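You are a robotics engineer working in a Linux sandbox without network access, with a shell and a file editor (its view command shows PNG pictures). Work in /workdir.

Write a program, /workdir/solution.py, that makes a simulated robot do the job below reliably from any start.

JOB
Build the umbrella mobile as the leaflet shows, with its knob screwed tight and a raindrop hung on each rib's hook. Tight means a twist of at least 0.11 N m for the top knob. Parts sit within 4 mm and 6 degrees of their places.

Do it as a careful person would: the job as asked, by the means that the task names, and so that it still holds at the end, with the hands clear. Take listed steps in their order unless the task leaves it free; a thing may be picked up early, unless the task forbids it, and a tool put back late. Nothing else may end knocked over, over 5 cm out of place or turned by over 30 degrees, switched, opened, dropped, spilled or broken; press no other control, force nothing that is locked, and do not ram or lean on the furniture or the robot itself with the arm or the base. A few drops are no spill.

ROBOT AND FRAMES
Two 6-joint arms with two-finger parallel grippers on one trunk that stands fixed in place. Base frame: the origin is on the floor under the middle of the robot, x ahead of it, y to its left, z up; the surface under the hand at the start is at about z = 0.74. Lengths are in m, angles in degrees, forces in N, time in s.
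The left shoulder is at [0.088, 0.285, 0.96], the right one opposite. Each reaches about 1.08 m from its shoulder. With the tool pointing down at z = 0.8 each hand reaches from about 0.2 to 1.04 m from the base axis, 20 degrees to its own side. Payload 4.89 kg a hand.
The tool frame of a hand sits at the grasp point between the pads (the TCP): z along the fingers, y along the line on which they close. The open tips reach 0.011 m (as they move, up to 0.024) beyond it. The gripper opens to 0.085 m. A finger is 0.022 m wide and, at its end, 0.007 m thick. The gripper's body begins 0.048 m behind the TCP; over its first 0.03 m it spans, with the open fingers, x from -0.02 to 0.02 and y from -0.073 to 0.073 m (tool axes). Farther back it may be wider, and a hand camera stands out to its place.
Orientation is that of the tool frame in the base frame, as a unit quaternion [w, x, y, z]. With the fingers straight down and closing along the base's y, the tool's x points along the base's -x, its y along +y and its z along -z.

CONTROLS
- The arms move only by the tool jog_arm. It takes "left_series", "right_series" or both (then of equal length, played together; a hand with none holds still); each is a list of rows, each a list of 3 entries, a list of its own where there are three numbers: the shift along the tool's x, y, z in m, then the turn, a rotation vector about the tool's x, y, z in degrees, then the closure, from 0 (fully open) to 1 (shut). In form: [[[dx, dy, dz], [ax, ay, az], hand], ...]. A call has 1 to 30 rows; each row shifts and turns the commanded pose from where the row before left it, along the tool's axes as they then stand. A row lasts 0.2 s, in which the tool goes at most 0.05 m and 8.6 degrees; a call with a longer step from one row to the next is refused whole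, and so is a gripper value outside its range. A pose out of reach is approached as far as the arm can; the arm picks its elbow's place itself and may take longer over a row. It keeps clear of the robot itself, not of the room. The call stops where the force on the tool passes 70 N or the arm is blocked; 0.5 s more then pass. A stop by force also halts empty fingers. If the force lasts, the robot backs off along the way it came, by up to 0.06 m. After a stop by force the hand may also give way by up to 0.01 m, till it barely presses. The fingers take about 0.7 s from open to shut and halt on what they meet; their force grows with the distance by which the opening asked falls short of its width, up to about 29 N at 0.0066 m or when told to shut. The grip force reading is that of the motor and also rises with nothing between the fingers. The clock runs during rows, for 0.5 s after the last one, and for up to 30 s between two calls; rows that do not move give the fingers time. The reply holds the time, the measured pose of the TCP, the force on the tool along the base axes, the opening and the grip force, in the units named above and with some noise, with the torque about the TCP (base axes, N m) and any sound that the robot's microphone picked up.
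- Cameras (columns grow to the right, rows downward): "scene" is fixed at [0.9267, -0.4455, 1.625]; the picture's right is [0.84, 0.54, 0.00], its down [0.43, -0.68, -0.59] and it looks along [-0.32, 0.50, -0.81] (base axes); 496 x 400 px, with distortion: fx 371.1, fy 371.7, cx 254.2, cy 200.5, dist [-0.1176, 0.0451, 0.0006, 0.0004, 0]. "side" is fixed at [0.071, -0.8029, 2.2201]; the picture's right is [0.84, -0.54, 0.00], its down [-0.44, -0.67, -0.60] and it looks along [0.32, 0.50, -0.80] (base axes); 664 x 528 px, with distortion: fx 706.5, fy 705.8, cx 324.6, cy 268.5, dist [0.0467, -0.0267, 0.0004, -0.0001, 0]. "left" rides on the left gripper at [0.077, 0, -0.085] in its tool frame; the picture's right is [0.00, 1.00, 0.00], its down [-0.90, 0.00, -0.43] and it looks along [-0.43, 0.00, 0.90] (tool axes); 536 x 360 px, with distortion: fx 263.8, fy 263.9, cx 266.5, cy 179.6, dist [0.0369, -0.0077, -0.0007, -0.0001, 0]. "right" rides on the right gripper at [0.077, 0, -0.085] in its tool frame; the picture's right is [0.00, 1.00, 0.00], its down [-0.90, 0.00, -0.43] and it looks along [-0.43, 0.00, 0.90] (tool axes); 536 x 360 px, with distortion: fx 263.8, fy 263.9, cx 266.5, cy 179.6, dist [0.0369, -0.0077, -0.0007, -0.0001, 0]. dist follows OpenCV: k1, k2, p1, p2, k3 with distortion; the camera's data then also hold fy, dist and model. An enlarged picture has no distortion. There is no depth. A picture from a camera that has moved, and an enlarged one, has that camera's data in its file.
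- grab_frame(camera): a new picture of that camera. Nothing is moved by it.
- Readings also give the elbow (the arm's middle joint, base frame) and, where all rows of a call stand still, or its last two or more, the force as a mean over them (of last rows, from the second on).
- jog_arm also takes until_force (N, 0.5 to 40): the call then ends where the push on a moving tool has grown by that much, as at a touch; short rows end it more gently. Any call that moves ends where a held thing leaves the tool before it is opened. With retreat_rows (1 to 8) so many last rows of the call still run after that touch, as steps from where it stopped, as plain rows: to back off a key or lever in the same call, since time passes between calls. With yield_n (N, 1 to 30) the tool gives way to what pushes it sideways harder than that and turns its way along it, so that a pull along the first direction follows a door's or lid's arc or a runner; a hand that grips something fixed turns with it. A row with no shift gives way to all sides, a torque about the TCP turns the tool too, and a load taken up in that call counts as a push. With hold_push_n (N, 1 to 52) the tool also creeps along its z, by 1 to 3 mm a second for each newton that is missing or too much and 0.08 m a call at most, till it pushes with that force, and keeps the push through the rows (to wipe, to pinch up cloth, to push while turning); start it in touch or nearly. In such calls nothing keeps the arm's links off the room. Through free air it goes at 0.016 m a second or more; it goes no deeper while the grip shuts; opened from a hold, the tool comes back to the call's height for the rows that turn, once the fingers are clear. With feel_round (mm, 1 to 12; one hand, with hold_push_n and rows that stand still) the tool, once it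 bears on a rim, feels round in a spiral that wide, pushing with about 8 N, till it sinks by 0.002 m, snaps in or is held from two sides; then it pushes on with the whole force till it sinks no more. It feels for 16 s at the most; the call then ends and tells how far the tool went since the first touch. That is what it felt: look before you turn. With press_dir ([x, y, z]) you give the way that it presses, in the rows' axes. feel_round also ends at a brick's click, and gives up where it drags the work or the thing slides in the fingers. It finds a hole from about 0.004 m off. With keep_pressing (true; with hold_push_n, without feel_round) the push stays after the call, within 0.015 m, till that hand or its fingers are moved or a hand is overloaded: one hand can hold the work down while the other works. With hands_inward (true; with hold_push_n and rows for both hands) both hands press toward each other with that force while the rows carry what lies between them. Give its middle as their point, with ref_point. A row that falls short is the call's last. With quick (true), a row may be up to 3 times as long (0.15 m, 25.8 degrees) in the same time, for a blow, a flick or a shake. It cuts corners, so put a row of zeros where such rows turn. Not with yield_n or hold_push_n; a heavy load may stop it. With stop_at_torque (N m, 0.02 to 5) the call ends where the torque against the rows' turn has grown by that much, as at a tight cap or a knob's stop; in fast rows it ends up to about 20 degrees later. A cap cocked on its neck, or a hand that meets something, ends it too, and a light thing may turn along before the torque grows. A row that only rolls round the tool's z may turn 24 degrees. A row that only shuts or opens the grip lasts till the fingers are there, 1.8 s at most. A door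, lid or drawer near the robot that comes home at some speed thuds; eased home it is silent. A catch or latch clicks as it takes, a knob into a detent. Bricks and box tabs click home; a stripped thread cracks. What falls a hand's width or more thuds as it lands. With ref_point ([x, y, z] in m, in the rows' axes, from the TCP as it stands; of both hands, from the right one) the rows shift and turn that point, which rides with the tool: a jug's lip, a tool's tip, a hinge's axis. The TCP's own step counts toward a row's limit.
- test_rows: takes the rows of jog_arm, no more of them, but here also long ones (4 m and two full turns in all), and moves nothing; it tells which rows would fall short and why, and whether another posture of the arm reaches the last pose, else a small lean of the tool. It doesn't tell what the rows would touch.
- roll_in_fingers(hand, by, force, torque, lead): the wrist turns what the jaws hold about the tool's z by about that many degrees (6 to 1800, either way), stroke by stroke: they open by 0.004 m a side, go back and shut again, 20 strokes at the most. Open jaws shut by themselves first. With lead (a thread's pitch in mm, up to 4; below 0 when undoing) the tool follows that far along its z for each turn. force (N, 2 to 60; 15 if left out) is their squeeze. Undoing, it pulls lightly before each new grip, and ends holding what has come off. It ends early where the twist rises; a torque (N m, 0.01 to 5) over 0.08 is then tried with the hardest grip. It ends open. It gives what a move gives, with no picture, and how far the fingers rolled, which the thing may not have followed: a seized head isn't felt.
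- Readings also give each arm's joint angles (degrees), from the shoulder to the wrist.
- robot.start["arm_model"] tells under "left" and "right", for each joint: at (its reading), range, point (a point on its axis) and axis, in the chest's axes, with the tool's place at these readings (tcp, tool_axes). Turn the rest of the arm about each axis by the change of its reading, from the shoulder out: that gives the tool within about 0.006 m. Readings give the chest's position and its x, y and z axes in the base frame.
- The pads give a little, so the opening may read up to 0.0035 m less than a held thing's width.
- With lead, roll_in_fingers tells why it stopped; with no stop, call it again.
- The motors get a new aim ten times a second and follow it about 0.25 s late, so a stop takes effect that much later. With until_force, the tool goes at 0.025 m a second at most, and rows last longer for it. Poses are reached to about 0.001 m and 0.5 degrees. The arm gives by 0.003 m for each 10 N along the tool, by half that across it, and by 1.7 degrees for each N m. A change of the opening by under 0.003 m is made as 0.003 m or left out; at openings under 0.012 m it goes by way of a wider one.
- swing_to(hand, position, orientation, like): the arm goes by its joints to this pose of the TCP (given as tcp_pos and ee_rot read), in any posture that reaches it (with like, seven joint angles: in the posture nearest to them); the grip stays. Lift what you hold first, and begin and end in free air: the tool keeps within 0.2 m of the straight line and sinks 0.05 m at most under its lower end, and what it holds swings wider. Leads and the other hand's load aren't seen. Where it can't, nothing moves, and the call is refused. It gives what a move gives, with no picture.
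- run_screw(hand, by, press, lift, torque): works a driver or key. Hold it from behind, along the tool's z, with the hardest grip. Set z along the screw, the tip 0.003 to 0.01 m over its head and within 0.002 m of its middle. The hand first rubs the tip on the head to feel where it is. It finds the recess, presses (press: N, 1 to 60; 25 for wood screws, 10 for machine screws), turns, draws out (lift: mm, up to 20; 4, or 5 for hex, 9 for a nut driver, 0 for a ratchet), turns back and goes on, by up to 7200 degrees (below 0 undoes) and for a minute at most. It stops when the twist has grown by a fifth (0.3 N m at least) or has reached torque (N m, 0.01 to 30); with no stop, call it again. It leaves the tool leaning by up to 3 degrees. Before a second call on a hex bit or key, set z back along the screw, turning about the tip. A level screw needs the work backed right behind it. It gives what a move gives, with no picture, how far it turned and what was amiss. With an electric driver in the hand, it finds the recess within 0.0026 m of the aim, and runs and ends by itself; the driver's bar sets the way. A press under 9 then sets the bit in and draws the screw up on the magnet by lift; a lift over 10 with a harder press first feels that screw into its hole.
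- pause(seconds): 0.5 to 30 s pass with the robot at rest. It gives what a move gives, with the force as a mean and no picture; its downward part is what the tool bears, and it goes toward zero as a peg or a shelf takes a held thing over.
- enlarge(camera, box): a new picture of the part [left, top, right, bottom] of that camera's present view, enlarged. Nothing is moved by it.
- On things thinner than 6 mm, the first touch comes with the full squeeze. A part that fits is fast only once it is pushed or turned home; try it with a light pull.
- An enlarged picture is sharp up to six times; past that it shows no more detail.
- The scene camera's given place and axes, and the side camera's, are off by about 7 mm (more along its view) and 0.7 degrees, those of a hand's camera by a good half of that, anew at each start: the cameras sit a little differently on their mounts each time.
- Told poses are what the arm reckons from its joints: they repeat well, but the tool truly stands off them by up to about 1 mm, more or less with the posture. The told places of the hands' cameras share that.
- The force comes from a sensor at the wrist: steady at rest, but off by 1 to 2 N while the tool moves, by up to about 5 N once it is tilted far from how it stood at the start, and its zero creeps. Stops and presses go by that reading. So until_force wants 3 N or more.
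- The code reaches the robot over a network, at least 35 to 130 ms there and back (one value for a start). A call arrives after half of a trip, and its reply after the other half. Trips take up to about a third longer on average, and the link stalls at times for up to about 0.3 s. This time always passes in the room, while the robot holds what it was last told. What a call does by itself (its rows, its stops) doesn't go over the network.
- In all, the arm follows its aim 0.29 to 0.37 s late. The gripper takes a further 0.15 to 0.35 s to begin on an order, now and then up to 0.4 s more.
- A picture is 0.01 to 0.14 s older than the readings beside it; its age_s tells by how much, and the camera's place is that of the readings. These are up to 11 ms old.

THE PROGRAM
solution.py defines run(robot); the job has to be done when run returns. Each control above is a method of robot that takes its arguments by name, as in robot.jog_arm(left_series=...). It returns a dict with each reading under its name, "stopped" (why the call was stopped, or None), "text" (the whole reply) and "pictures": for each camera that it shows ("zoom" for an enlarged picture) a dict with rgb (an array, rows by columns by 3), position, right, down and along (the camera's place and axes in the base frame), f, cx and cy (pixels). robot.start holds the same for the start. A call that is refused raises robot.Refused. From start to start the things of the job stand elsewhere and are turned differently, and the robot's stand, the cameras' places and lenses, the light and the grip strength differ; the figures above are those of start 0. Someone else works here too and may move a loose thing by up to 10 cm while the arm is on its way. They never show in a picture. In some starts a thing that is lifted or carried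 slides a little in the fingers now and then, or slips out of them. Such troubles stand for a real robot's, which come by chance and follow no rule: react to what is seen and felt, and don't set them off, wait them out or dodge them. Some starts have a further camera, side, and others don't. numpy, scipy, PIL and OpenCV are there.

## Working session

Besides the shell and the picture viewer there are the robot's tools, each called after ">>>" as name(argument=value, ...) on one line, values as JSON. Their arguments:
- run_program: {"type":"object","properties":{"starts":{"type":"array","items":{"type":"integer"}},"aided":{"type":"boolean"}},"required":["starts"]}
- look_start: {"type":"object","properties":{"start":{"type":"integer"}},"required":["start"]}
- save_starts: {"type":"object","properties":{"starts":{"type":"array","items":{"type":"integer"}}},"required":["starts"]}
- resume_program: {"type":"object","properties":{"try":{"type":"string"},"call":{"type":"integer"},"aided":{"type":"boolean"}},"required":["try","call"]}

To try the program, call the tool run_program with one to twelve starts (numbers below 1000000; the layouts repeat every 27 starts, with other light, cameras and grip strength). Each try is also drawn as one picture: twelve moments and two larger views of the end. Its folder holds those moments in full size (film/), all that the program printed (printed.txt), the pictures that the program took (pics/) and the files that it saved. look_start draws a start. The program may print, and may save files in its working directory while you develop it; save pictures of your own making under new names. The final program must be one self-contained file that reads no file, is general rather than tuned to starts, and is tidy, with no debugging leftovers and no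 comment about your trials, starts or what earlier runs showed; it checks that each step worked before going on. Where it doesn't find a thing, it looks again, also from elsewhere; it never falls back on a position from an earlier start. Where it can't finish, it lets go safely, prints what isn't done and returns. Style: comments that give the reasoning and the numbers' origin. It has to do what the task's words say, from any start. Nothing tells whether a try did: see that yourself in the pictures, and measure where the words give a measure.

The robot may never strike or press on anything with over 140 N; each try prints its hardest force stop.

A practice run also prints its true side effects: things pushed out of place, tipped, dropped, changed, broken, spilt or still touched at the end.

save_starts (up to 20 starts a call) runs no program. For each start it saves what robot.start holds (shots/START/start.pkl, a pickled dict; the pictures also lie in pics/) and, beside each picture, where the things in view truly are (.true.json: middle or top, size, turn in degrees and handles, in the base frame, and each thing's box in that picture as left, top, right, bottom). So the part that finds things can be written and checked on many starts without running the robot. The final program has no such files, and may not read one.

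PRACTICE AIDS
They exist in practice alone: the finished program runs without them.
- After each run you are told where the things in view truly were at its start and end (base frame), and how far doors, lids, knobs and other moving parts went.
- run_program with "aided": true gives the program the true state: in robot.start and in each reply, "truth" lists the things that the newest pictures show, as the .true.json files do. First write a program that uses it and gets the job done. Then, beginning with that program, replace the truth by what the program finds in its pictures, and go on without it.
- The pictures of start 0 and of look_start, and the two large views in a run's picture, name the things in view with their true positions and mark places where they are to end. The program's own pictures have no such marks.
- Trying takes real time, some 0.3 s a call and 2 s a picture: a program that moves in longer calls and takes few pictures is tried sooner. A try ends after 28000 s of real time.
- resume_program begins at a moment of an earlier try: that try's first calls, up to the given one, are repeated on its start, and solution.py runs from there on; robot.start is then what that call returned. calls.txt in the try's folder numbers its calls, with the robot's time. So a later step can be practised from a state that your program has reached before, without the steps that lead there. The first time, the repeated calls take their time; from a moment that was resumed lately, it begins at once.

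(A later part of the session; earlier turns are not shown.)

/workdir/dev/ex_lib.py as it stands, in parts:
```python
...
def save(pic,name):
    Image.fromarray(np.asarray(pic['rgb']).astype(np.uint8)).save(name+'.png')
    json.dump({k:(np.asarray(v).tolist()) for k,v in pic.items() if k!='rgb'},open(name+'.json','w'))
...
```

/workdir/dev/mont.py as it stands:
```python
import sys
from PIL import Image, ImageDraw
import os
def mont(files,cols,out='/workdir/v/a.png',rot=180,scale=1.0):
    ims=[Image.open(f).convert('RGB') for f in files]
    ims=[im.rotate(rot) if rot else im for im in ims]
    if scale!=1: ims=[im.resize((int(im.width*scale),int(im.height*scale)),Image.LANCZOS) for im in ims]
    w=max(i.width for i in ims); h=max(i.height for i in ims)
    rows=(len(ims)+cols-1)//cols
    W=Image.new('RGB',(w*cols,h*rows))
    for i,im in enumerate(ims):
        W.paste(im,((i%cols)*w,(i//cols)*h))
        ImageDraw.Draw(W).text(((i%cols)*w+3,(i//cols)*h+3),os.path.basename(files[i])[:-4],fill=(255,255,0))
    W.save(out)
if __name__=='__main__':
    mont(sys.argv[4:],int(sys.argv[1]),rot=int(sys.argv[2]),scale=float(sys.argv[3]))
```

View /workdir/v/a.png

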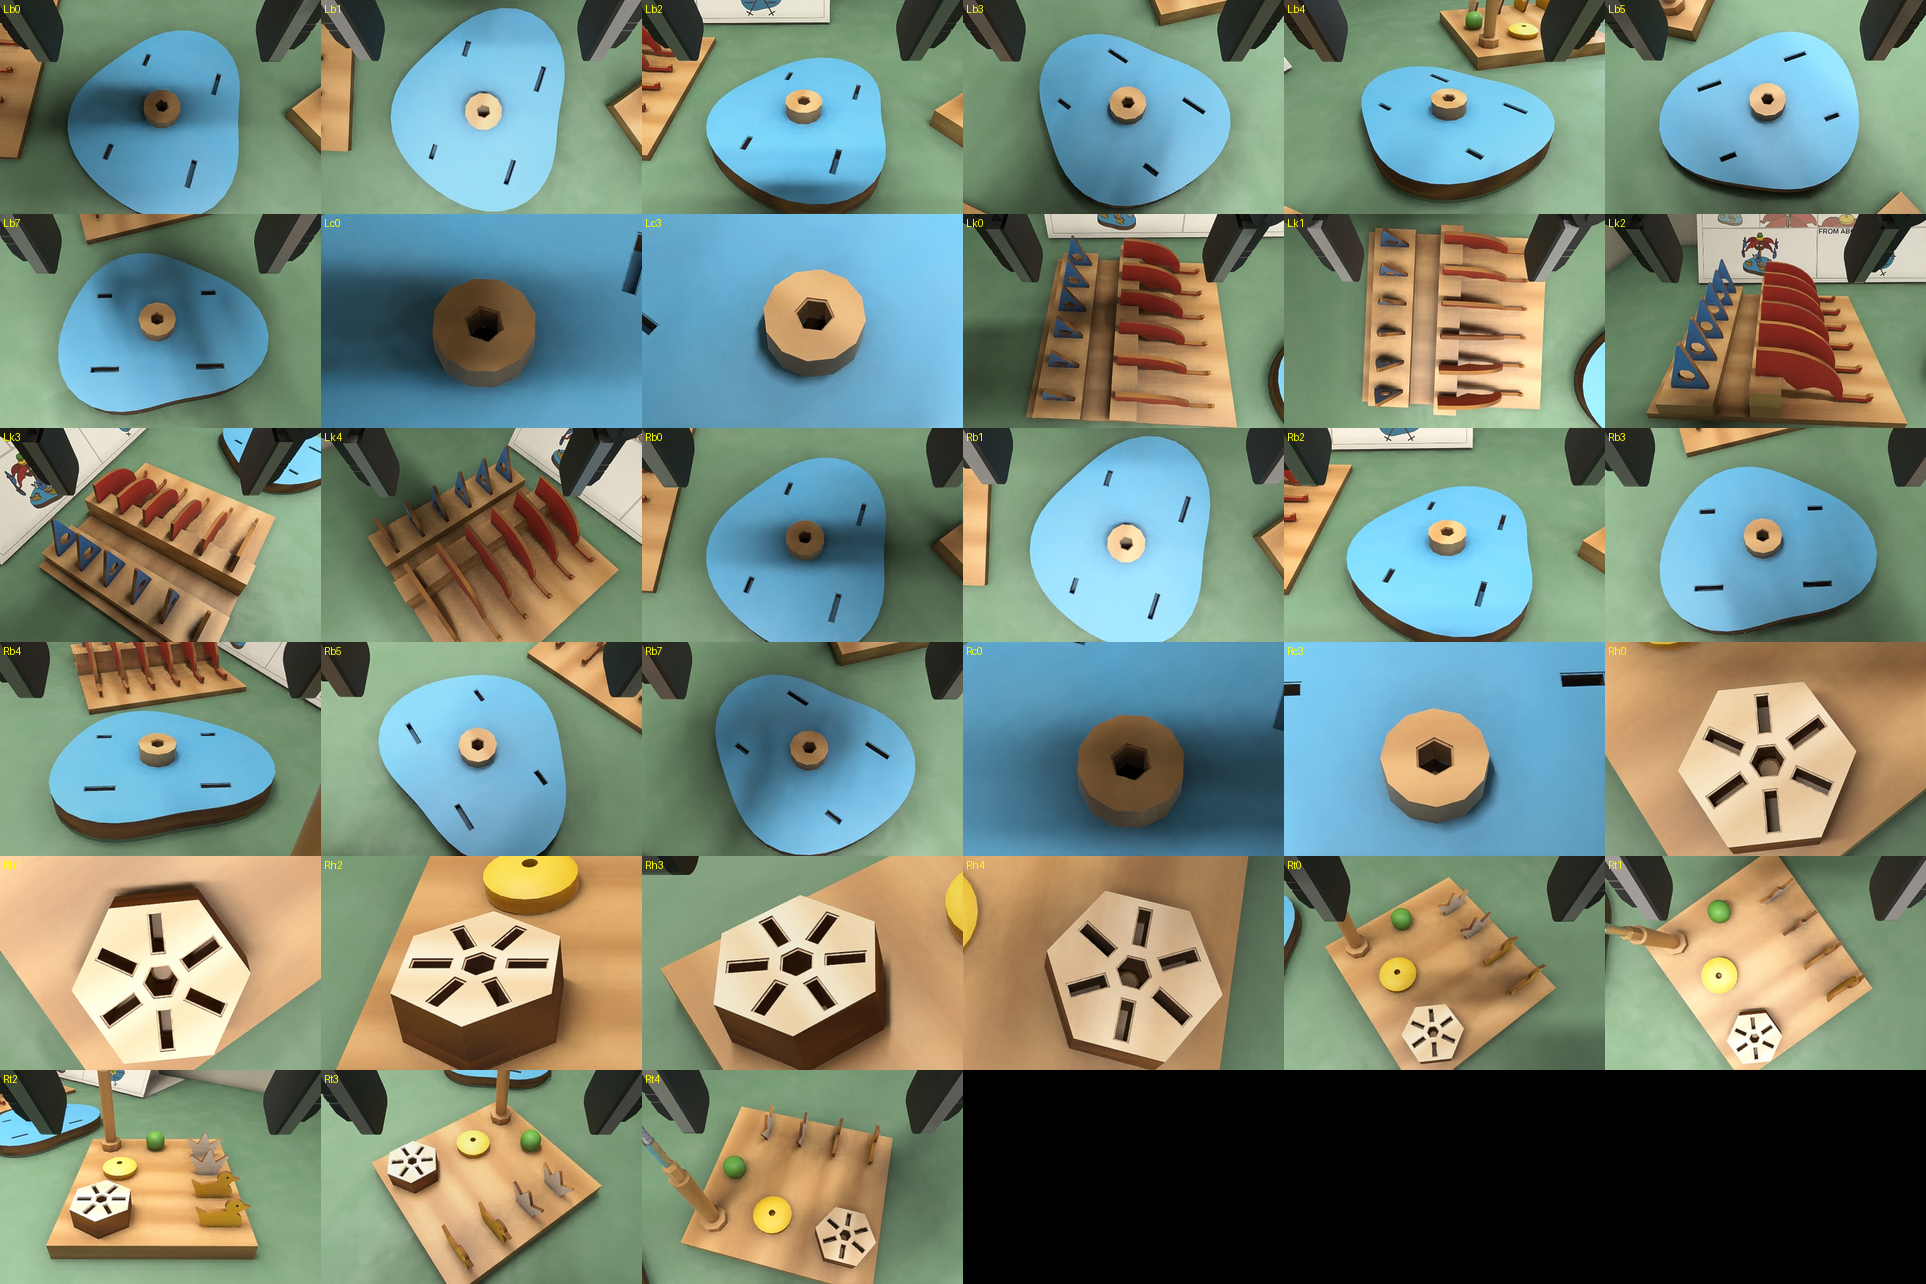

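```bash
cd /workdir; mkdir -p src; cat > src/10_frames.py <<'EOF'
import cv2
import numpy as np
from scipy.spatial.transform import Rotation

MM = 0.001


# ---------------------------------------------------------------------------
# Frames. A pose is a 4 x 4 matrix in metres; angles are in degrees.
# ---------------------------------------------------------------------------

def shift(x=0.0, y=0.0, z=0.0):
    T = np.eye(4)
    T[:3, 3] = x, y, z
    return T


def turn(x=0.0, y=0.0, z=0.0):
    """A turn by the rotation vector (x, y, z)."""
    T = np.eye(4)
    T[:3, :3] = cv2.Rodrigues(np.radians([x, y, z]).astype(float))[0]
    return T


def nudge(v):
    """A small change of pose: three shifts in mm, then three turns in degrees."""
    return shift(*(np.asarray(v[:3]) * MM)) @ turn(*v[3:6])


def as_nudge(T):
    return np.r_[T[:3, 3] / MM, Rotation.from_matrix(T[:3, :3]).as_rotvec(degrees=True)]


def inv(T):
    return np.linalg.inv(T)


def carry(T, points):
    return np.asarray(points, float) @ T[:3, :3].T + T[:3, 3]


def place(T):
    return T[:3, 3].copy()


def yaw_of(T):
    return np.degrees(np.arctan2(T[1, 0], T[0, 0]))


def bearing(v):
    return np.degrees(np.arctan2(v[1], v[0]))


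def wrap(angle, period=360.0):
    return (angle + period / 2) % period - period / 2


def upright(p, yaw):
    return shift(*p) @ turn(z=yaw)


def unit(v):
    return v / np.maximum(np.linalg.norm(v, axis=-1, keepdims=True), 1e-12)
EOF
cat > src/20_vision.py <<'EOF'


# ---------------------------------------------------------------------------
# Vision. Every part has a face of one colour and a known outline. The outline
# is laid into the picture, the nearest border of that colour is sought along
# each normal, and the pose is solved for by least squares.
# ---------------------------------------------------------------------------

class View:
    """An enlarged, hence undistorted, picture with the camera's pose."""

    def __init__(self, picture, mount=np.eye(4)):
        axes = np.array([picture[k] for k in ("right", "down", "along")], float).T
        self.told = shift(*picture["position"])
        self.told[:3, :3] = Rotation.from_matrix(axes).as_matrix()
        self.pose = self.told @ mount
        self.f = float(picture["f"])
        self.centre = np.array([picture["cx"], picture["cy"]], float)
        self.rgb = cv2.GaussianBlur(np.asarray(picture["rgb"], np.float32), (0, 0), 0.7)
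        self.size = np.array(self.rgb.shape[1::-1])

    def pixels(self, points):
        """Where points, given in the camera's frame, lie in the picture."""
        return self.centre + self.f * points[..., :2] / np.maximum(points[..., 2:], 0.01)

    def project(self, points):
        return self.pixels(carry(inv(self.pose), points))

    def on_level(self, pixels, z):
        """The points at height z that these pixels show."""
        pixels = np.asarray(pixels, float)
        rays = np.concatenate([(pixels - self.centre) / self.f, np.ones_like(pixels[..., :1])], -1)
        rays = rays @ self.pose[:3, :3].T
        eye = place(self.pose)
        return eye + rays * (z - eye[2]) / np.minimum(rays[..., 2:], -1e-3)

    def shows(self, pixels, margin=2):
        return np.all((pixels >= margin) & (pixels <= self.size - 1 - margin), axis=-1)

    def colours(self, pixels):
        return cv2.remap(self.rgb, pixels.astype(np.float32), None, cv2.INTER_LINEAR,
                         borderMode=cv2.BORDER_REPLICATE)


def tint(rgb):
    """Red and blue against green, which shade leaves alone, and the brightness; all as logs."""
    r, g, b = np.moveaxis(np.log(rgb + 12.0), -1, 0)
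    return np.stack([r - g, b - g, (r + g + b) / 3], -1)


class Outline:
    """Points along the border of a face, with the border's direction and the way out of the face."""

    def __init__(self, points, along, outward, paint):
        self.points, self.along, self.outward, self.paint = points, along, outward, paint

    def seen_from(self, eye):
        return self


def flat_outline(corners, frame, paint, spacing=1.5, hole=False, skip=()):
    """The outline of a polygon (mm) in the x-y plane of frame, less the sides named in skip."""
    corners = np.asarray(corners, float)
    ends = np.roll(corners, -1, axis=0)
    area = np.sum(corners[:, 0] * ends[:, 1] - corners[:, 1] * ends[:, 0])
    side = np.sign(area) * (-1 if hole else 1)
    points, along = [], []
    for i, (a, b) in enumerate(zip(corners, ends)):
        n = 0 if i in skip else int(round(np.linalg.norm(b - a) / spacing))
        for s in (np.arange(n) + 0.5) / max(n, 1):
            points.append([*(a + s * (b - a)) * MM, 0])
            along.append([*unit(b - a), 0])
    along = np.array(along)
    outward = side * np.cross(along, [0, 0, 1])
    R = frame[:3, :3]
    return Outline(carry(frame, points), along @ R.T, outward @ R.T, paint)


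def joined(*outlines):
    fields = [np.concatenate([getattr(o, k) for o in outlines]) for k in ("points", "along", "outward")]
    return Outline(*fields, outlines[0].paint)


def normals_in_picture(view, T, outline):
    """An outline's pixels and outward normals; T is the part's pose in the camera's frame."""
    at = view.pixels(carry(T, outline.points))
    along = unit(view.pixels(carry(T, outline.points + 1e-4 * outline.along)) - at)
    out = view.pixels(carry(T, outline.points + 1e-4 * outline.outward)) - at
    normal = along[:, ::-1] * [1, -1]
    return at, normal * np.sign(np.sum(normal * out, axis=1))[:, None]


def find_borders(view, at, normal, paint, reach):
    """How far out along each normal the paint ends (pixels), and how clearly (0 to 1)."""
    steps = np.arange(-reach - 5, reach + 6)
    line = at[:, None] + steps[None, :, None] * normal[:, None]
    side = normal[:, None, ::-1] * [1, -1]
    rgb = (view.colours(line) + view.colours(line + side) + view.colours(line - side)) / 3
    like = paint.likeness(rgb) * view.shows(line)
    slope = np.linalg.norm(rgb[:, 2:] - rgb[:, :-2], axis=-1)
    contrast = slope / (np.linalg.norm(rgb[:, 1:-1], axis=-1) + 30)
    k = np.arange(5, len(steps) - 5)
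    here, before, after = slope[:, k - 1], slope[:, k - 2], slope[:, k]
    inside = np.maximum(like[:, k - 2], like[:, k - 3])
    outside = np.minimum(like[:, k + 2], like[:, k + 3])
    # A step of 12 % over two pixels is well above the grain and counts in full.
    score = np.minimum(contrast[:, k - 1] / 0.12, 1) * np.maximum(inside - 0.8 * outside, 0)
    score *= (here >= before) & (here > after) & view.shows(line[:, k + 3])
    best = np.argmax(score * np.exp(-0.5 * (steps[k] / (0.8 * reach)) ** 2), axis=1)
    pick = np.arange(len(at)), best
    bend = np.minimum(before[pick] - 2 * here[pick] + after[pick], -1e-6)
    return steps[k][best] + np.clip(0.5 * (before[pick] - after[pick]) / bend, -0.5, 0.5), score[pick]


def fit(sights, poses, spread, reaches=(6, 3, 1.5, 0.8), start=None):
    """Fits outlines to pictures.

    sights lists (view, outline) pairs; poses(x) gives, for each, the part's pose in the
    camera's frame. spread says how far each unknown may lie from zero, reaches how far
    (mm) borders are sought in each round. Returns x and, for each sight, the share of
    the outline that was found where x puts it.
    """
    spread = np.asarray(spread, float)
    x = np.zeros(len(spread)) if start is None else np.array(start, float)
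    for reach in reaches:
        found = []
        for (view, model), T in zip(sights, poses(x)):
            outline = model.seen_from(place(inv(T)))
            at, normal = normals_in_picture(view, T, outline)
            scale = view.f * MM / max(np.median(carry(T, outline.points)[:, 2]), 0.02)
            offset, score = find_borders(view, at, normal, outline.paint, int(max(reach * scale, 3)))
            found.append((view, outline.points, at + offset[:, None] * normal, normal, score, scale))

        def misses(x):
            return [np.sum((view.pixels(carry(T, points)) - border) * normal, axis=1)
                    for (view, points, border, normal, _, _), T in zip(found, poses(x))]

        for tight in (1.0, 0.6, 0.35, 0.35):
            miss = misses(x)
            # Points far off are other edges and get no say. Neighbours share their errors,
            # so a point is trusted to about a pixel only, not to the tenth that it repeats to.
            weight = np.concatenate([s[4] / (1 + (m / max(0.5 * tight * reach * s[5], 0.7)) ** 2) ** 2
                                     for s, m in zip(found, miss)])
            miss = np.concatenate(miss)
            J = np.stack([np.concatenate(misses(x + 1e-3 * e)) - miss for e in np.eye(len(x))], 1) / 1e-3
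            H = J.T @ (weight[:, None] * J) + np.diag(spread ** -2)
            x = x - np.linalg.solve(H, J.T @ (weight * miss) + x / spread ** 2)
    shares = [np.mean((s[4] > 0.25) & (np.abs(m) < max(0.25 * s[5], 1.0))) for s, m in zip(found, misses(x))]
    return x, np.array(shares)
EOF
cat > dev/tools.py <<'EOF'
import json,glob,os,sys
from PIL import Image
for _f in sorted(glob.glob('/workdir/src/[1-3]*.py')): exec(open(_f).read())
np.set_printoptions(precision=3,suppress=True,linewidth=170)
def load(path,mount=np.eye(4)):
    d=json.load(open(path+'.json')); d['rgb']=np.array(Image.open(path+'.png').convert('RGB'))
    if 'dist' in d:
        K=np.array([[d['f'],0,d['cx']],[0,d['fy'],d['cy']],[0,0,1]]); K2=K.copy(); K2[1,1]=d['f']
        d['rgb']=cv2.undistort(d['rgb'],K,np.array(d['dist'],float),None,K2)
    v=View(d,mount); v.raw=d['rgb']; v.name=os.path.basename(path); return v
def rect(view,T,x0,x1,y0,y1,ppm,grid=5,label=10):
    """picture of plane (x,y) of frame T, mm ranges; y up"""
    xs=x0+(np.arange(int((x1-x0)*ppm))+.5)/ppm; ys=y1-(np.arange(int((y1-y0)*ppm))+.5)/ppm
    X,Y=np.meshgrid(xs,ys); P=carry(T,np.stack([X,Y,0*X],-1)*MM)
    im=cv2.remap(view.raw,view.project(P).astype(np.float32),None,cv2.INTER_CUBIC)
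    if grid:
        for gx in np.arange(np.ceil(x0/grid)*grid,x1,grid):
            for gy in np.arange(np.ceil(y0/grid)*grid,y1,grid):
                cv2.circle(im,(int((gx-x0)*ppm),int((y1-gy)*ppm)),1,(255,255,255) if (gx%label or gy%label) else (0,255,255),-1)
            if gx%label==0: cv2.putText(im,'%d'%gx,(int((gx-x0)*ppm)-8,12),0,0.4,(255,0,255),1)
        for gy in np.arange(np.ceil(y0/label)*label,y1,label): cv2.putText(im,'%d'%gy,(0,int((y1-gy)*ppm)+4),0,0.4,(255,0,255),1)
    return im
def tile(ims,cols,out='/workdir/v/a.png'):
    w=max(i.shape[1] for i in ims); h=max(i.shape[0] for i in ims); rows=(len(ims)+cols-1)//cols
    W=np.zeros((h*rows,w*cols,3),np.uint8)
    for k,i in enumerate(ims): W[(k//cols)*h:(k//cols)*h+i.shape[0],(k%cols)*w:(k%cols)*w+i.shape[1]]=i
    Image.fromarray(W).save(out)
def overlay(view,items,s=1.0,rot=True):
    im=cv2.resize(view.raw,None,fx=s,fy=s,interpolation=cv2.INTER_CUBIC)
    for T,m in items:
        Tc=inv(view.pose)@T; o=m.seen_from(place(inv(Tc)))
        for u in view.pixels(carry(Tc,o.points)):
            u=(u+.5)*s-.5
            if abs(u).max()<1e4: cv2.circle(im,(int(u[0]*16),int(u[1]*16)),12,(255,0,255),-1,cv2.LINE_AA,4)
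    im=im[::-1,::-1].copy() if rot else im
    cv2.putText(im,view.name,(3,12),0,0.45,(255,255,0),1)
    return im
EOF
python3 - <<'EOF'
exec(open('/workdir/dev/tools.py').read())
# colour statistics for paints
import pickle
D='/workdir/runs/004_start0/'
def s(n,x,y,r=3):
    v=load(D+n); x=535-int(x/1.2); y=356-int(y/1.2); c=v.rgb[y-r:y+r,x-r:x+r].mean((0,1)); return c.round(),tint(c)
for nm,a in dict(base=('b0',220,240),table=('b0',100,380),collar=('b1',230,330),baseside=('b2',130,385),red=('k1',230,170),redside=('k1',200,95),drop=('k2',320,150),wood=('k2',320,325),woodside=('k2',320,385),duck=('t3',300,260),splash=('t4',300,290),hub=('t5',380,200),hubside=('t5',250,270),cap=('t6',350,300),capside=('t6',350,360),knob=('t6',300,90),knoblow=('t6',300,135),mast=('t9',330,100),tray=('t6',150,350)).items(): print(nm,*s(*a))
EOF
```

```text
base [111. 171. 204.] [-0.398  0.167  5.133]
table [106. 135. 104.] [-0.222 -0.235  4.84 ]
collar [191. 153. 112.] [ 0.21  -0.281  5.079]
baseside [52. 57. 39.] [-0.076 -0.309  4.105]
red [108.  33.  24.] [ 0.971 -0.235  4.058]
redside [146.  92.  52.] [ 0.416 -0.494  4.621]
drop [ 40.  80. 113.] [-0.564  0.307  4.437]
wood [165. 123.  74.] [ 0.27  -0.453  4.845]
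woodside [93. 75. 43.] [ 0.18  -0.471  4.373]
duck [138.  96.  22.] [ 0.328 -1.167  4.404]
splash [115.  95.  78.] [ 0.17  -0.178  4.67 ]
hub [44. 28. 17.] [ 0.354 -0.3    3.695]
hubside [79. 48. 21.] [ 0.411 -0.609  4.031]
cap [255. 242. 100.] [ 0.047 -0.82   5.281]
capside [135.  82.  14.] [ 0.445 -1.275  4.267]
knob [ 96. 144.  62.] [-0.374 -0.747  4.678]
knoblow [58. 65. 20.] [-0.093 -0.861  4.021]
mast [125.  85.  43.] [ 0.347 -0.557  4.502]
tray [216. 159.  96.] [ 0.291 -0.458  5.084]
```

```bash
cd /workdir; python3 - <<'EOF'
s=open('src/20_vision.py').read()
s=s.replace('''class Outline:''','''class Paint:
    """A colour, as ranges of red against green, blue against green and blue against red."""

    def __init__(self, rg=(-9, 9), bg=(-9, 9), br=(-9, 9)):
        self.low, self.high = np.array([rg, bg, br], float).T

    def member(self, rgb):
        t = tint(rgb)
        t[..., 2] = t[..., 1] - t[..., 0]
        return np.clip(0.5 + np.minimum(t - self.low, self.high - t).min(-1) / 0.12, 0, 1)

    def likeness(self, lines):
        """As member, narrowed to the tone that the inner halves of these lines have in this light."""
        like, t = self.member(lines), tint(lines)
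        half = lines.shape[1] // 2
        inner = t[:, :half][like[:, :half] > 0.5]
        if len(inner) < 10:
            return 0 * like
        return like * np.exp(-0.5 * np.sum(((t - np.median(inner, 0)) / [0.25, 0.25, 0.7]) ** 2, -1))


class Outline:''',1)
open('src/20_vision.py','w').write(s)
EOF
cat > dev/cal0.py <<'EOF'
exec(open('/workdir/dev/tools.py').read())
import pickle
D='/workdir/runs/005_start0/'
BLUE=Paint(br=(0.22,9),bg=(-0.08,9))
v=load(D+'Lb1')
m=(BLUE.member(v.rgb)>0.5).astype(np.uint8)
c=max(cv2.findContours(m,cv2.RETR_EXTERNAL,cv2.CHAIN_APPROX_NONE)[0],key=len)[:,0]
P=v.on_level(c,0.762)
hole=v.on_level([535-162/0.6,356-112/0.6],0.776); print(hole)
B=upright([hole[0],hole[1],0.762],-18)
q=carry(inv(B),P)[:,:2]/MM
th=np.arctan2(q[:,1],q[:,0]); r=np.hypot(*q.T)
ang=np.radians(np.arange(0,360,5.))
rr=np.interp(ang,th%(2*np.pi),r,period=2*np.pi)
names={h:[h+'b%d'%i for i in (0,1,2,3,4,5,7)] for h in 'LR'}
V={h:[load(D+n) for n in names[h]] for h in 'LR'}
x=np.zeros(20)
def mk(rr): return flat_outline(np.c_[rr*np.cos(ang),rr*np.sin(ang)],np.eye(4),BLUE,spacing=2.)
for it in range(4):
    O=mk(rr)
    def poses(x):
        out=[]
        for h,k in (('L',0),('R',10)):
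            Bh=B@nudge([*x[k:k+3],0,0,x[k+3]])
            out+=[inv(v.told@nudge(x[k+4:k+10]))@Bh for v in V[h]]
        return out
    x,sh=fit([(v,O) for h in 'LR' for v in V[h]],poses,[10,10,10,3,4,4,4,.5,.5,.5]*2,reaches=(10,6,3,1.5) if it==0 else (2,1),start=x)
    print(x.reshape(2,10),sh)
    # update outline from all views
    pts=[]
    for v,T in zip(V['L']+V['R'],poses(x)):
        at,n=normals_in_picture(v,T,O); off,sc=find_borders(v,at,n,BLUE,4)
        b=(at+off[:,None]*n)[sc>0.5]
        v.pose=inv(T); pts.append(v.on_level(b,0)[:,:2]/MM)
        if it==3: print(v.name,np.median(off),np.std(off[sc>.5]))
    q=np.concatenate(pts); th=np.arctan2(q[:,1],q[:,0])%(2*np.pi); r=np.hypot(*q.T)
    res=r-np.interp(th,ang,rr,period=2*np.pi)
    rr=rr+np.array([np.median(res[np.abs(wrap(np.degrees(th-a)))<2.5]) for a in ang])
pickle.dump((x,B,q),open('/workdir/dev/cal0.pkl','wb'))
# per-view free residual
for v,T in zip(V['L']+V['R'],poses(x)):
    y,sh=fit([(v,O)],lambda y:[T@nudge([*y[:3],0,0,y[3]])],[3,3,3,1],reaches=(2,1)); print(v.name,y,sh)
EOF
time python3 dev/cal0.py
```

```text
[0.651 0.021 0.776]
[[-0.077  0.167  0.049  0.279 -2.252  1.066 -0.562  0.154  0.472 -0.16 ]
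 [-0.733  0.613  0.791  0.315  2.059  2.791 11.047  0.023 -0.088  0.047]] [0.895 0.957 0.996 0.993 1.    0.978 0.993 0.859 0.859 0.848 0.978 0.96  0.877 0.935]
[[-0.064  0.165  0.067  0.253 -2.212  1.08  -0.399  0.154  0.463 -0.146]
 [-0.695  0.601  0.884  0.287  1.835  3.078 11.175  0.067 -0.049  0.059]] [0.895 0.964 1.    1.    1.    1.    1.    0.855 0.877 0.837 1.    0.978 0.895 0.942]
[[-0.045  0.16   0.068  0.235 -2.202  1.079 -0.21   0.154  0.461 -0.143]
 [-0.675  0.596  0.896  0.281  1.766  3.142 11.368  0.078 -0.037  0.053]] [0.895 0.964 1.    1.    1.    1.    1.    0.855 0.88  0.855 1.    0.982 0.895 0.938]
[[-0.027  0.155  0.071  0.221 -2.197  1.083 -0.018  0.155  0.461 -0.143]
 [-0.656  0.59   0.901  0.269  1.746  3.162 11.571  0.081 -0.033  0.052]] [0.895 0.964 1.    1.    1.    1.    1.    0.855 0.88  0.844 1.    0.982 0.895 0.938]
Lb0 -0.008417214266955853 0.14993235119784154
Lb1 -0.009256858378648758 0.20256854248286696
Lb2 -0.05077587068080902 0.1947512431849421
Lb3 -0.02326957881450653 0.20237169219919748
Lb4 -0.023149995133280754 0.15386404474186677
Lb5 0.05170847475528717 0.17734946412014657
Lb7 0.05942529812455177 0.17518312187807955
Rb0 -0.1501656174659729 0.20660058431776637
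Rb1 0.05522637069225311 0.2293552274994524
Rb2 -0.571082353591919 0.6598466355513543
Rb3 0.0654197558760643 0.1679959981823734
Rb4 0.07442811876535416 0.36809240960569334
Rb5 0.04325854033231735 0.15612028319036692
Rb7 -0.16642539203166962 0.21136525286684912
Lb0 [-0.066 -0.038  0.018  0.02 ] [0.895]
Lb1 [ 0.032 -0.102  0.098 -0.057] [0.964]
Lb2 [ 0.032  0.109 -0.134  0.004] [1.]
Lb3 [ 0.135 -0.036 -0.055  0.019] [1.]
Lb4 [-0.012 -0.137 -0.095 -0.003] [1.]
Lb5 [ 0.084  0.099  0.142 -0.001] [1.]
Lb7 [-0.021  0.04   0.113  0.001] [1.]
Rb0 [ 0.012  0.004 -0.26   0.019] [0.855]
Rb1 [ 0.092 -0.078  0.265 -0.07 ] [0.884]
Rb2 [ 0.149  0.193 -0.827  0.068] [1.]
Rb3 [-0.016 -0.056  0.16  -0.055] [1.]
Rb4 [ 0.201  0.081  0.127 -0.115] [1.]
Rb5 [ 0.057 -0.068  0.151  0.025] [0.891]
Rb7 [ 0.157 -0.117 -0.317  0.105] [0.938]
real	0m1.320s
user	0m2.197s
sys	0m0.076s
```

```bash
cd /workdir; cat >> dev/cal0.py <<'EOF'
print('with scale & focal')
for useF in (0,1):
  for drop in ((),('Rb2',)):
    VV=[(h,v) for h in 'LR' for v in V[h] if v.name not in drop]
    def poses2(x):
        out=[]
        for h,v in VV:
            k=0 if h=='L' else 10
            S=np.diag([1+x[20]/100]*3+[1]); F=np.diag([1+x[21+k//10]/100]*2+[1,1])
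            out.append(F@inv(v.told@nudge(x[k+4:k+10]))@B@nudge([*x[k:k+3],0,0,x[k+3]])@S)
        return out
    y,sh=fit([(v,O) for h,v in VV],poses2,[10,10,10,3,6,6,15,1,1,1]*2+[3]+[3 if useF else 1e-6]*2,reaches=(2,1,1,1),start=np.r_[x,0,0,0])
    print(useF,drop); print(y[:20].reshape(2,10),y[20:])
    res=[fit([(v,O)],lambda y:[T@nudge([*y[:3],0,0,y[3]])],[3,3,3,1],reaches=(2,1))[0] for (h,v),T in zip(VV,poses2(y))]
    print(np.array(res)[:,:3].T)
for v in V['R']: print(v.name,place(v.told),json.load(open(D+v.name+'.json'))['age_s'])
EOF
python3 dev/cal0.py | sed -n '/with scale/,$p'
```

```text
with scale & focal
0 ()
[[ -0.217   0.036  -0.032   0.19   -2.241   1.225 -14.436   0.162   0.449  -0.113]
 [ -0.896   0.496   0.767   0.309   1.928   3.355  -3.779   0.083  -0.056   0.016]] [ 5.335  0.    -0.   ]
[[-0.027  0.023  0.006  0.103  0.015  0.053 -0.003  0.017  0.033  0.192 -0.019  0.19   0.112  0.135]
 [ 0.015 -0.061  0.07  -0.074 -0.117  0.103  0.006  0.076 -0.115  0.051  0.01   0.066 -0.097 -0.158]
 [ 0.002  0.09  -0.116 -0.069 -0.074  0.119  0.084 -0.128  0.247 -0.791  0.157  0.085  0.113 -0.304]]
0 ('Rb2',)
[[ -0.167   0.067  -0.004   0.204  -2.261   1.188 -10.584   0.16    0.458  -0.126]
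 [ -0.76    0.488   1.013   0.227   2.502   3.158   0.18    0.046  -0.165   0.05 ]] [ 3.909  0.    -0.   ]
[[-0.036  0.025  0.013  0.112  0.007  0.062 -0.008 -0.069  0.051 -0.051  0.131  0.066  0.045]
 [ 0.002 -0.07   0.079 -0.064 -0.123  0.102  0.015  0.08  -0.075  0.009 -0.048 -0.063 -0.099]
 [ 0.005  0.092 -0.121 -0.066 -0.08   0.125  0.091 -0.192  0.183  0.129  0.062  0.101 -0.311]]
1 ()
[[ -0.221   0.034  -0.041   0.189  -2.241   1.228 -14.74    0.162   0.448  -0.112]
 [ -0.886   0.49    0.89    0.292   1.902   3.359  -1.77    0.086  -0.054   0.015]] [ 5.416  0.032 -0.789]
[[-0.028  0.023  0.004  0.102  0.015  0.054 -0.002  0.032  0.012  0.269 -0.018  0.2    0.089  0.125]
 [ 0.016 -0.06   0.069 -0.075 -0.116  0.103  0.006  0.072 -0.126  0.062  0.012  0.121 -0.093 -0.157]
 [ 0.002  0.09  -0.114 -0.069 -0.072  0.118  0.084 -0.129  0.291 -0.851  0.164  0.009  0.135 -0.285]]
1 ('Rb2',)
[[ -0.167   0.067  -0.014   0.203  -2.252   1.191 -10.708   0.161   0.456  -0.124]
 [ -0.76    0.487   1.027   0.227   2.515   3.154   0.486   0.046  -0.168   0.049]] [ 3.907  0.051 -0.106]
[[-0.037  0.025  0.011  0.112  0.008  0.063 -0.007 -0.065  0.049 -0.05   0.134  0.065  0.045]
 [ 0.002 -0.07   0.078 -0.064 -0.123  0.102  0.015  0.081 -0.076  0.009 -0.038 -0.063 -0.098]
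 [ 0.004  0.091 -0.118 -0.068 -0.078  0.123  0.091 -0.194  0.189  0.129  0.053  0.104 -0.308]]
Rb0 [0.527 0.021 1.034] 0.023
Rb1 [0.656 0.021 1.065] 0.019
Rb2 [0.426 0.022 0.958] 0.034
Rb3 [ 0.611 -0.1    1.036] 0.047
Rb4 [ 0.573 -0.208  0.939] 0.02
Rb5 [ 0.739 -0.077  1.035] 0.044
Rb7 [0.613 0.143 1.036] 0.041
```

```bash
cd /workdir; cat > dev/cal1.py <<'EOF'
exec(open('/workdir/dev/cal0.py').read().split("pickle.dump")[0].replace('print(','(lambda *a:0)('))
print(O.points.min(0),O.points.max(0),np.ptp(O.points,axis=0))
D4='/workdir/runs/004_start0/'
VV=[(h,v) for h in 'LR' for v in V[h] if v.name!='Rb2']+[('L',load(D4+n)) for n in ('b0','b2','pics/000_left')]+[('R',load(D4+n)) for n in ('pics/000_right','t7')]
def poses2(x):
    out=[]
    for h,v in VV:
        k=0 if h=='L' else 10
        S=np.diag([1+x[20]/100]*3+[1])
        out.append(inv(v.told@nudge(x[k+4:k+10]))@B@nudge([*x[k:k+3],0,0,x[k+3]])@S)
    return out
y,sh=fit([(v,O) for h,v in VV],poses2,[10,10,10,3,6,6,15,1,1,1]*2+[3],reaches=(3,2,1,1,1),start=np.r_[x,0])
print(y[:20].reshape(2,10),y[20:],sh)
print(np.ptp(O.points,axis=0)*(1+y[20]/100))
res=[fit([(v,O)],lambda y:[T@nudge([*y[:3],0,0,y[3]])],[3,3,3,1],reaches=(2,1))[0] for (h,v),T in zip(VV,poses2(y))]
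print(np.array(res)[:,:3].T)
import matplotlib
EOF
python3 dev/cal1.py
```

```text
[-0.089 -0.077  0.   ] [0.102 0.083 0.   ] [0.191 0.16  0.   ]
[[-0.122  0.106  0.156  0.071 -1.649  1.372 -6.988  0.185  0.344 -0.024]
 [-0.735  0.522  0.873 -0.068  3.22   2.722  4.35  -0.011 -0.308  0.303]] [2.528] [0.895 0.964 1.    1.    1.    1.    1.    0.858 0.884 1.    0.993 0.895 0.942 1.    0.902 0.636 0.88  0.418]
[0.196 0.164 0.   ]
[[-0.034  0.112 -0.006  0.138  0.025  0.055 -0.014 -0.039  0.05  -0.015  0.071  0.069  0.076 -0.078  0.046  0.01   0.065 -1.259]
 [ 0.003 -0.069  0.122 -0.067 -0.094  0.076  0.054  0.083 -0.11  -0.01  -0.045 -0.062 -0.062 -0.205  0.051  0.111 -0.308 -0.595]
 [ 0.02   0.099 -0.132 -0.055 -0.106  0.131  0.103 -0.226  0.166  0.138  0.133  0.122 -0.292  0.124 -0.048  0.082  0.368  0.411]]Traceback (most recent call last):
  File "/workdir/dev/cal1.py", line 17, in <module>
    import matplotlib
ModuleNotFoundError: No module named 'matplotlib'
```

```bash
cd /workdir; cat > dev/ex2.py <<'EOF'
import json
from PIL import Image
DOWN=np.diag([-1.,1,-1,1])
CAM=shift(0.077,0,-0.085); CAM[:3,:3]=Rotation.from_matrix(np.array([[0,1,0],[-0.903,0,-0.43],[-0.43,0,0.903]]).T).as_matrix()
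class Arm:
    def __init__(s,robot,name):
        s.r=robot; s.n=name; s.upd(robot.start); s.g=0.0
    def upd(s,r):
        s.last=r; q=r[s.n+'_ee_rot']; s.T=shift(*r[s.n+'_tcp_pos']); s.T[:3,:3]=Rotation.from_quat([*q[1:],q[0]]).as_matrix()
        s.F=np.array(r[s.n+'_force']); s.w=r[s.n+'_grip_width']; s.gf=r[s.n+'_finger_force']
    def jog(s,rows,**k):
        r=s.r.jog_arm(**{s.n+'_series':rows},**k); s.upd(r)
        if r['stopped']: print('STOP',r['stopped'])
        return r
    def go(s,T,g=None,step=0.045,astep=8.0,rest=2,**k):
        if g is not None: s.g=g
        d=place(T)-place(s.T); R0=s.T[:3,:3]
        rv=Rotation.from_matrix(R0.T@T[:3,:3]).as_rotvec()
        n=max(1,int(np.ceil(np.linalg.norm(d)/step)),int(np.ceil(np.degrees(np.linalg.norm(rv))/astep)))
        rows=[[((R0@Rotation.from_rotvec(rv*i/n).as_matrix()).T@d/n).tolist(),np.degrees(rv/n).tolist(),s.g] for i in range(n)]+[[[0,0,0],[0,0,0],s.g]]*rest
        for i in range(0,len(rows),30): r=s.jog(rows[i:i+30],**k)
        return r
    def grip(s,g):
        s.g=g; return s.jog([[[0,0,0],[0,0,0],g]]*3)
    def look(s,P,dist,yaw,elev):
        T=turn(z=yaw)@turn(y=elev-64.5)@DOWN
        T[:3,3]=np.array(P)-(T@CAM)[:3,2]*dist-(T@CAM)[:3,3]
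        return s.go(T)
    def zoom(s,P,half,name):
        d=carry(inv(s.T@CAM),P); u=np.array([266.5,179.6])+263.8*d[:2]/d[2]; h=half*263.8/d[2]
        b=[int(round(x)) for x in (u[0]-1.49*h,u[1]-h,u[0]+1.49*h,u[1]+h)]
        b=[max(0,b[0]),max(0,b[1]),min(536,b[2]),min(360,b[3])]
        pic=s.r.enlarge(camera=s.n,box=b)['pictures']['zoom']
        Image.fromarray(np.asarray(pic['rgb']).astype(np.uint8)).save(name+'.png')
        json.dump({k:(np.asarray(v).tolist()) for k,v in pic.items() if k!='rgb'},open(name+'.json','w'))
def st(a,t=''): print(t,a.n,np.round(place(a.T),4),a.F,a.w,a.gf)
EOF
cat > dev/ex1.py <<'EOF'
def run(robot):
    L=Arm(robot,'left'); R=Arm(robot,'right')
    B=np.array([0.655,0.022,0.765])
    R.go(upright([0.45,-0.45,1.1],0)@DOWN)
    for a,n,sg in ((L,'L',1),(R,'R',-1)):
        for i,(d,dy) in enumerate([(0.42,0),(0.3,0.09),(0.3,-0.09),(0.19,0)]):
            a.look(B+[0,dy,0],d,0,75); a.upd(robot.pause(seconds=.5)); a.zoom(B,0.1,f'{n}d{i}')
        a.go(upright([0.45,0.45*sg,1.1],0)@DOWN)
    L.zoom(carry(L.T,[0,0,0.1]),1,'full')
    def show(w,o,name,p,yaw,grips,below,half,op):
        sg=1 if o is L else -1
        T=upright(p,yaw)@DOWN; up=T.copy(); up[2,3]=1.05
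        w.go(up,g=op); st(w,name); w.go(T); w.go(T); st(w,'at')
        w.grip(1.0); st(w,'shut')
        w.go(shift(z=0.03)@T,step=0.01); st(w,'lift'); w.go(up)
        S=upright([0.55,0,1.05],0)@DOWN
        w.go(S); st(w)
        w.zoom(carry(S,[0,0,0.03]),0.05,name+'_own')
        P=np.array([0.55,0,1.05-below])
        o.look(P,0.22,-90*sg,10); o.upd(robot.pause(seconds=.5)); o.zoom(P,half,name+'_side')
        if name in('mast',): o.zoom(P-[0,0,0.075],0.02,name+'_foot')
        if name in('hub','cap','knob'):
            w.go(S@turn(x=50*sg)); o.zoom(P+[0,0.015,0],half,name+'_under'); w.go(S)
        if name in('duck',): o.zoom(P+[0,0,0.08],0.13,name+'_hand')
        if name in('duck','rib'):
            w.go(S@turn(z=90)); o.zoom(P+[0,0,0.06],0.1,name+'_hand2'); o.zoom(P,0.025,name+'_edge'); w.go(S)
        w.go(up); w.go(shift(z=0.03)@T); w.go(shift(z=0.03)@T)
        r=w.go(T,step=0.005,until_force=5); st(w,'back'); 
        w.grip(op); w.go(up)
    show(R,L,'duck',[0.6,-0.352,0.792],36+90-180,0,0.02,0.04,0.7)
    show(R,L,'splash',[0.674,-0.299,0.792],-54,0,0.02,0.04,0.7)
    show(R,L,'hub',[0.541,-0.246,0.785],36,0,0.015,0.04,0.0)
    show(R,L,'mast',[0.653,-0.149,0.91],36,0,0.08,0.11,0.6)
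    L.go(upright([0.45,0.45,1.1],0)@DOWN)
    show(L,R,'rib',[0.635,0.26,0.816],-92,0,0.03,0.055,0.75)
    show(L,R,'drop',[0.639,0.349,0.818],-92,0,0.035,0.045,0.75)
EOF
cat src/10_frames.py dev/ex2.py dev/ex1.py > solution.py
```

```text
(no output)
```

>>> run_program(starts=[0], aided=true)

```text
start 0: the program ran to its end; ended at 251 s after 144 calls; force stops 0; side effects: none; picture: runs/006_start0/film.png
truly, at the start (base frame, m): puddle base middle [0.659, 0.022, 0.758], turned -18.0 degrees; plywood duck middle [0.6, -0.352, 0.772], turned -54.0 degrees; plywood duck middle [0.637, -0.326, 0.772], turned -54.0 degrees; plywood splash middle [0.674, -0.299, 0.772], turned -54.0 degrees; plywood splash middle [0.712, -0.272, 0.772], turned -54.0 degrees; mobile mast middle [0.653, -0.149, 0.849], turned -54.0 degrees; slotted hub middle [0.541, -0.246, 0.772], turned -54.0 degrees; umbrella rib middle [0.634, 0.234, 0.782], turned -92.0 degrees; hanging raindrop middle [0.639, 0.349, 0.781], turned -92.0 degrees; umbrella rib middle [0.67, 0.233, 0.782], turned -92.0 degrees; hanging raindrop middle [0.675, 0.348, 0.781], turned -92.0 degrees; umbrella rib middle [0.706, 0.231, 0.782], turned -92.0 degrees; hanging raindrop middle [0.711, 0.346, 0.781], turned -92.0 degrees; umbrella rib middle [0.742, 0.23, 0.782], turned -92.0 degrees; hanging raindrop middle [0.747, 0.345, 0.781], turned -92.0 degrees; umbrella rib middle [0.778, 0.228, 0.782], turned -92.0 degrees
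truly, at the end (base frame, m): puddle base middle [0.659, 0.022, 0.758], turned -18.0 degrees; plywood duck middle [0.6, -0.353, 0.772], turned -54.0 degrees; plywood duck middle [0.637, -0.326, 0.772], turned -54.0 degrees; plywood splash middle [0.674, -0.299, 0.772], turned -54.0 degrees; plywood splash middle [0.712, -0.272, 0.772], turned -54.0 degrees; mobile mast middle [0.654, -0.149, 0.849], turned -54.0 degrees; slotted hub middle [0.542, -0.246, 0.772], turned -55.0 degrees; umbrella rib middle [0.634, 0.234, 0.782], turned -92.0 degrees; hanging raindrop middle [0.639, 0.35, 0.781], turned -92.0 degrees; umbrella rib middle [0.67, 0.233, 0.782], turned -92.0 degrees; hanging raindrop middle [0.674, 0.348, 0.781], turned -92.0 degrees; umbrella rib middle [0.706, 0.231, 0.782], turned -92.0 degrees; hanging raindrop middle [0.71, 0.346, 0.781], turned -92.0 degrees; umbrella rib middle [0.742, 0.23, 0.782], turned -92.0 degrees; hanging raindrop middle [0.746, 0.345, 0.781], turned -92.0 degrees; umbrella rib middle [0.778, 0.228, 0.782], turned -92.0 degrees
5.2
STOP stopped in row 6 (right hand): the force on the tool changed by as much as was asked; the commanded pose now lies on the row's line, as far along as the tool got
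back right [ 0.5999 -0.3523  0.805 ] [-0.2  0.3 -0.5] 0.004 25.6
splash right [ 0.6743 -0.2992  1.05  ] [-1.  -0.7  0.2] 0.0259 0.0
at right [ 0.6746 -0.2984  0.7923] [-0.2 -0.2 -0.1] 0.0259 0.0
shut right [ 0.6746 -0.2984  0.7923] [-0.2 -0.3 -0.1] 0.004 25.8
lift right [ 0.6729 -0.2992  0.8219] [-0.6 -0.7 -0.5] 0.004 25.6
 right [ 5.483e-01 -2.000e-04  1.051e+00] [-1.3 -0.2 -0.6] 0.004 25.5
STOP stopped in row 9 (right hand): the force on the tool changed by as much as was asked; the commanded pose now lies on the row's line, as far along as the tool got
back right [ 0.6738 -0.2985  0.7919] [-0.6 -0.1  1. ] 0.004 25.7
hub right [ 0.5407 -0.2461  1.05  ] [-0.6 -0.4  0.6] 0.0851 0.0
at right [ 0.5406 -0.2462  0.7852] [-0.1  0.3  0. ] 0.0851 0.1
shut right [ 0.5406 -0.2463  0.7851] [-0.6  0.1 -0.2] 0.056 28.8
lift right [ 0.5414 -0.246   0.815 ] [-0.5  0.3 -0.2] 0.056 28.6
 right [5.5100e-01 2.0000e-04 1.0506e+00] [ 0.1 -0.3 -0.4] 0.056 28.9
STOP stopped in row 9 (right hand): the force on the tool changed by as much as was asked; the commanded pose now lies on the row's line, as far along as the tool got
back right [ 0.5409 -0.2458  0.7851] [ 0.  -0.4  0.7] 0.056 28.5
mast right [ 0.6535 -0.1485  1.0499] [-1.  -1.1 -0.3] 0.0339 0.1
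at right [ 0.653  -0.1488  0.91  ] [-0.4 -0.1 -1.3] 0.0339 0.2
shut right [ 0.653  -0.1488  0.91  ] [-0.5 -0.4 -0.9] 0.0099 28.0
lift right [ 0.6529 -0.1487  0.9399] [-1.2  0.4 -1. ] 0.0099 29.5
 right [5.4980e-01 2.0000e-04 1.0504e+00] [-0.1  0.  -0.7] 0.0099 28.8
back right [ 0.6527 -0.149   0.9103] [-0.3  0.3 -0.8] 0.0099 28.6
rib left [0.6361 0.2602 1.0494] [ 0.1 -0.4  0.2] 0.0216 0.2
at left [0.6354 0.2599 0.8158] [-0.3 -0.4  0.4] 0.0216 0.1
shut left [0.6354 0.2599 0.8158] [ 0.3 -0.2  0.2] 0.004 25.4
lift left [0.6342 0.2598 0.8464] [ 0.2 -0.3 -0.2] 0.004 25.0
 left [ 5.5010e-01 -4.0000e-04  1.0503e+00] [-0.2  0.3  0. ] 0.004 25.1
back left [0.6349 0.2597 0.8158] [0.5 0.7 0.5] 0.004 25.7
drop left [0.6395 0.3493 1.0501] [-0.1 -0.7 -0.1] 0.0208 0.1
at left [0.6385 0.3487 0.8185] [ 0.3 -0.2  0.6] 0.0208 0.0
shut left [0.6386 0.3486 0.8185] [ 0.2 -0.2  0.4] 0.004 25.4
lift left [0.6391 0.3492 0.848 ] [ 0.1 -0.3 -0.4] 0.004 25.8
 left [ 5.5160e-01 -5.0000e-04  1.0511e+00] [ 0.1 -0.2 -0.1] 0.004 26.0
back left [0.6388 0.3497 0.8181] [ 0.2 -0.6  0.3] 0.004 26.1
```

```bash
cd /workdir; python3 dev/mont.py 4 180 0.9 runs/006_start0/[a-z]*_*.png; cat runs/006_start0/printed.txt
```

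```text
duck right [ 0.6001 -0.3514  1.05  ] [-0.1  0.4  0.1] 0.0256 0.1
at right [ 0.5997 -0.3517  0.7925] [-0.3  0.5  0.5] 0.0256 0.1
shut right [ 0.5997 -0.3517  0.7925] [-0.3  0.5  0.6] 0.004 25.6
lift right [ 0.5998 -0.3519  0.8216] [-0.3  0.4 -0.5] 0.004 25.3
 right [5.504e-01 6.000e-04 1.049e+00] [ 0.4 -0.4 -0.4] 0.004 25.2
STOP stopped in row 6 (right hand): the force on the tool changed by as much as was asked; the commanded pose now lies on the row's line, as far along as the tool got
back right [ 0.5999 -0.3523  0.805 ] [-0.2  0.3 -0.5] 0.004 25.6
splash right [ 0.6743 -0.2992  1.05  ] [-1.  -0.7  0.2] 0.0259 0.0
at right [ 0.6746 -0.2984  0.7923] [-0.2 -0.2 -0.1] 0.0259 0.0
shut right [ 0.6746 -0.2984  0.7923] [-0.2 -0.3 -0.1] 0.004 25.8
lift right [ 0.6729 -0.2992  0.8219] [-0.6 -0.7 -0.5] 0.004 25.6
 right [ 5.483e-01 -2.000e-04  1.051e+00] [-1.3 -0.2 -0.6] 0.004 25.5
STOP stopped in row 9 (right hand): the force on the tool changed by as much as was asked; the commanded pose now lies on the row's line, as far along as the tool got
back right [ 0.6738 -0.2985  0.7919] [-0.6 -0.1  1. ] 0.004 25.7
hub right [ 0.5407 -0.2461  1.05  ] [-0.6 -0.4  0.6] 0.0851 0.0
at right [ 0.5406 -0.2462  0.7852] [-0.1  0.3  0. ] 0.0851 0.1
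shut right [ 0.5406 -0.2463  0.7851] [-0.6  0.1 -0.2] 0.056 28.8
lift right [ 0.5414 -0.246   0.815 ] [-0.5  0.3 -0.2] 0.056 28.6
 right [5.5100e-01 2.0000e-04 1.0506e+00] [ 0.1 -0.3 -0.4] 0.056 28.9
STOP stopped in row 9 (right hand): the force on the tool changed by as much as was asked; the commanded pose now lies on the row's line, as far along as the tool got
back right [ 0.5409 -0.2458  0.7851] [ 0.  -0.4  0.7] 0.056 28.5
mast right [ 0.6535 -0.1485  1.0499] [-1.  -1.1 -0.3] 0.0339 0.1
at right [ 0.653  -0.1488  0.91  ] [-0.4 -0.1 -1.3] 0.0339 0.2
shut right [ 0.653  -0.1488  0.91  ] [-0.5 -0.4 -0.9] 0.0099 28.0
lift right [ 0.6529 -0.1487  0.9399] [-1.2  0.4 -1. ] 0.0099 29.5
 right [5.4980e-01 2.0000e-04 1.0504e+00] [-0.1  0.  -0.7] 0.0099 28.8
back right [ 0.6527 -0.149   0.9103] [-0.3  0.3 -0.8] 0.0099 28.6
rib left [0.6361 0.2602 1.0494] [ 0.1 -0.4  0.2] 0.0216 0.2
at left [0.6354 0.2599 0.8158] [-0.3 -0.4  0.4] 0.0216 0.1
shut left [0.6354 0.2599 0.8158] [ 0.3 -0.2  0.2] 0.004 25.4
lift left [0.6342 0.2598 0.8464] [ 0.2 -0.3 -0.2] 0.004 25.0
 left [ 5.5010e-01 -4.0000e-04  1.0503e+00] [-0.2  0.3  0. ] 0.004 25.1
back left [0.6349 0.2597 0.8158] [0.5 0.7 0.5] 0.004 25.7
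drop left [0.6395 0.3493 1.0501] [-0.1 -0.7 -0.1] 0.0208 0.1
at left [0.6385 0.3487 0.8185] [ 0.3 -0.2  0.6] 0.0208 0.0
shut left [0.6386 0.3486 0.8185] [ 0.2 -0.2  0.4] 0.004 25.4
lift left [0.6391 0.3492 0.848 ] [ 0.1 -0.3 -0.4] 0.004 25.8
 left [ 5.5160e-01 -5.0000e-04  1.0511e+00] [ 0.1 -0.2 -0.1] 0.004 26.0
back left [0.6388 0.3497 0.8181] [ 0.2 -0.6  0.3] 0.004 26.1
```

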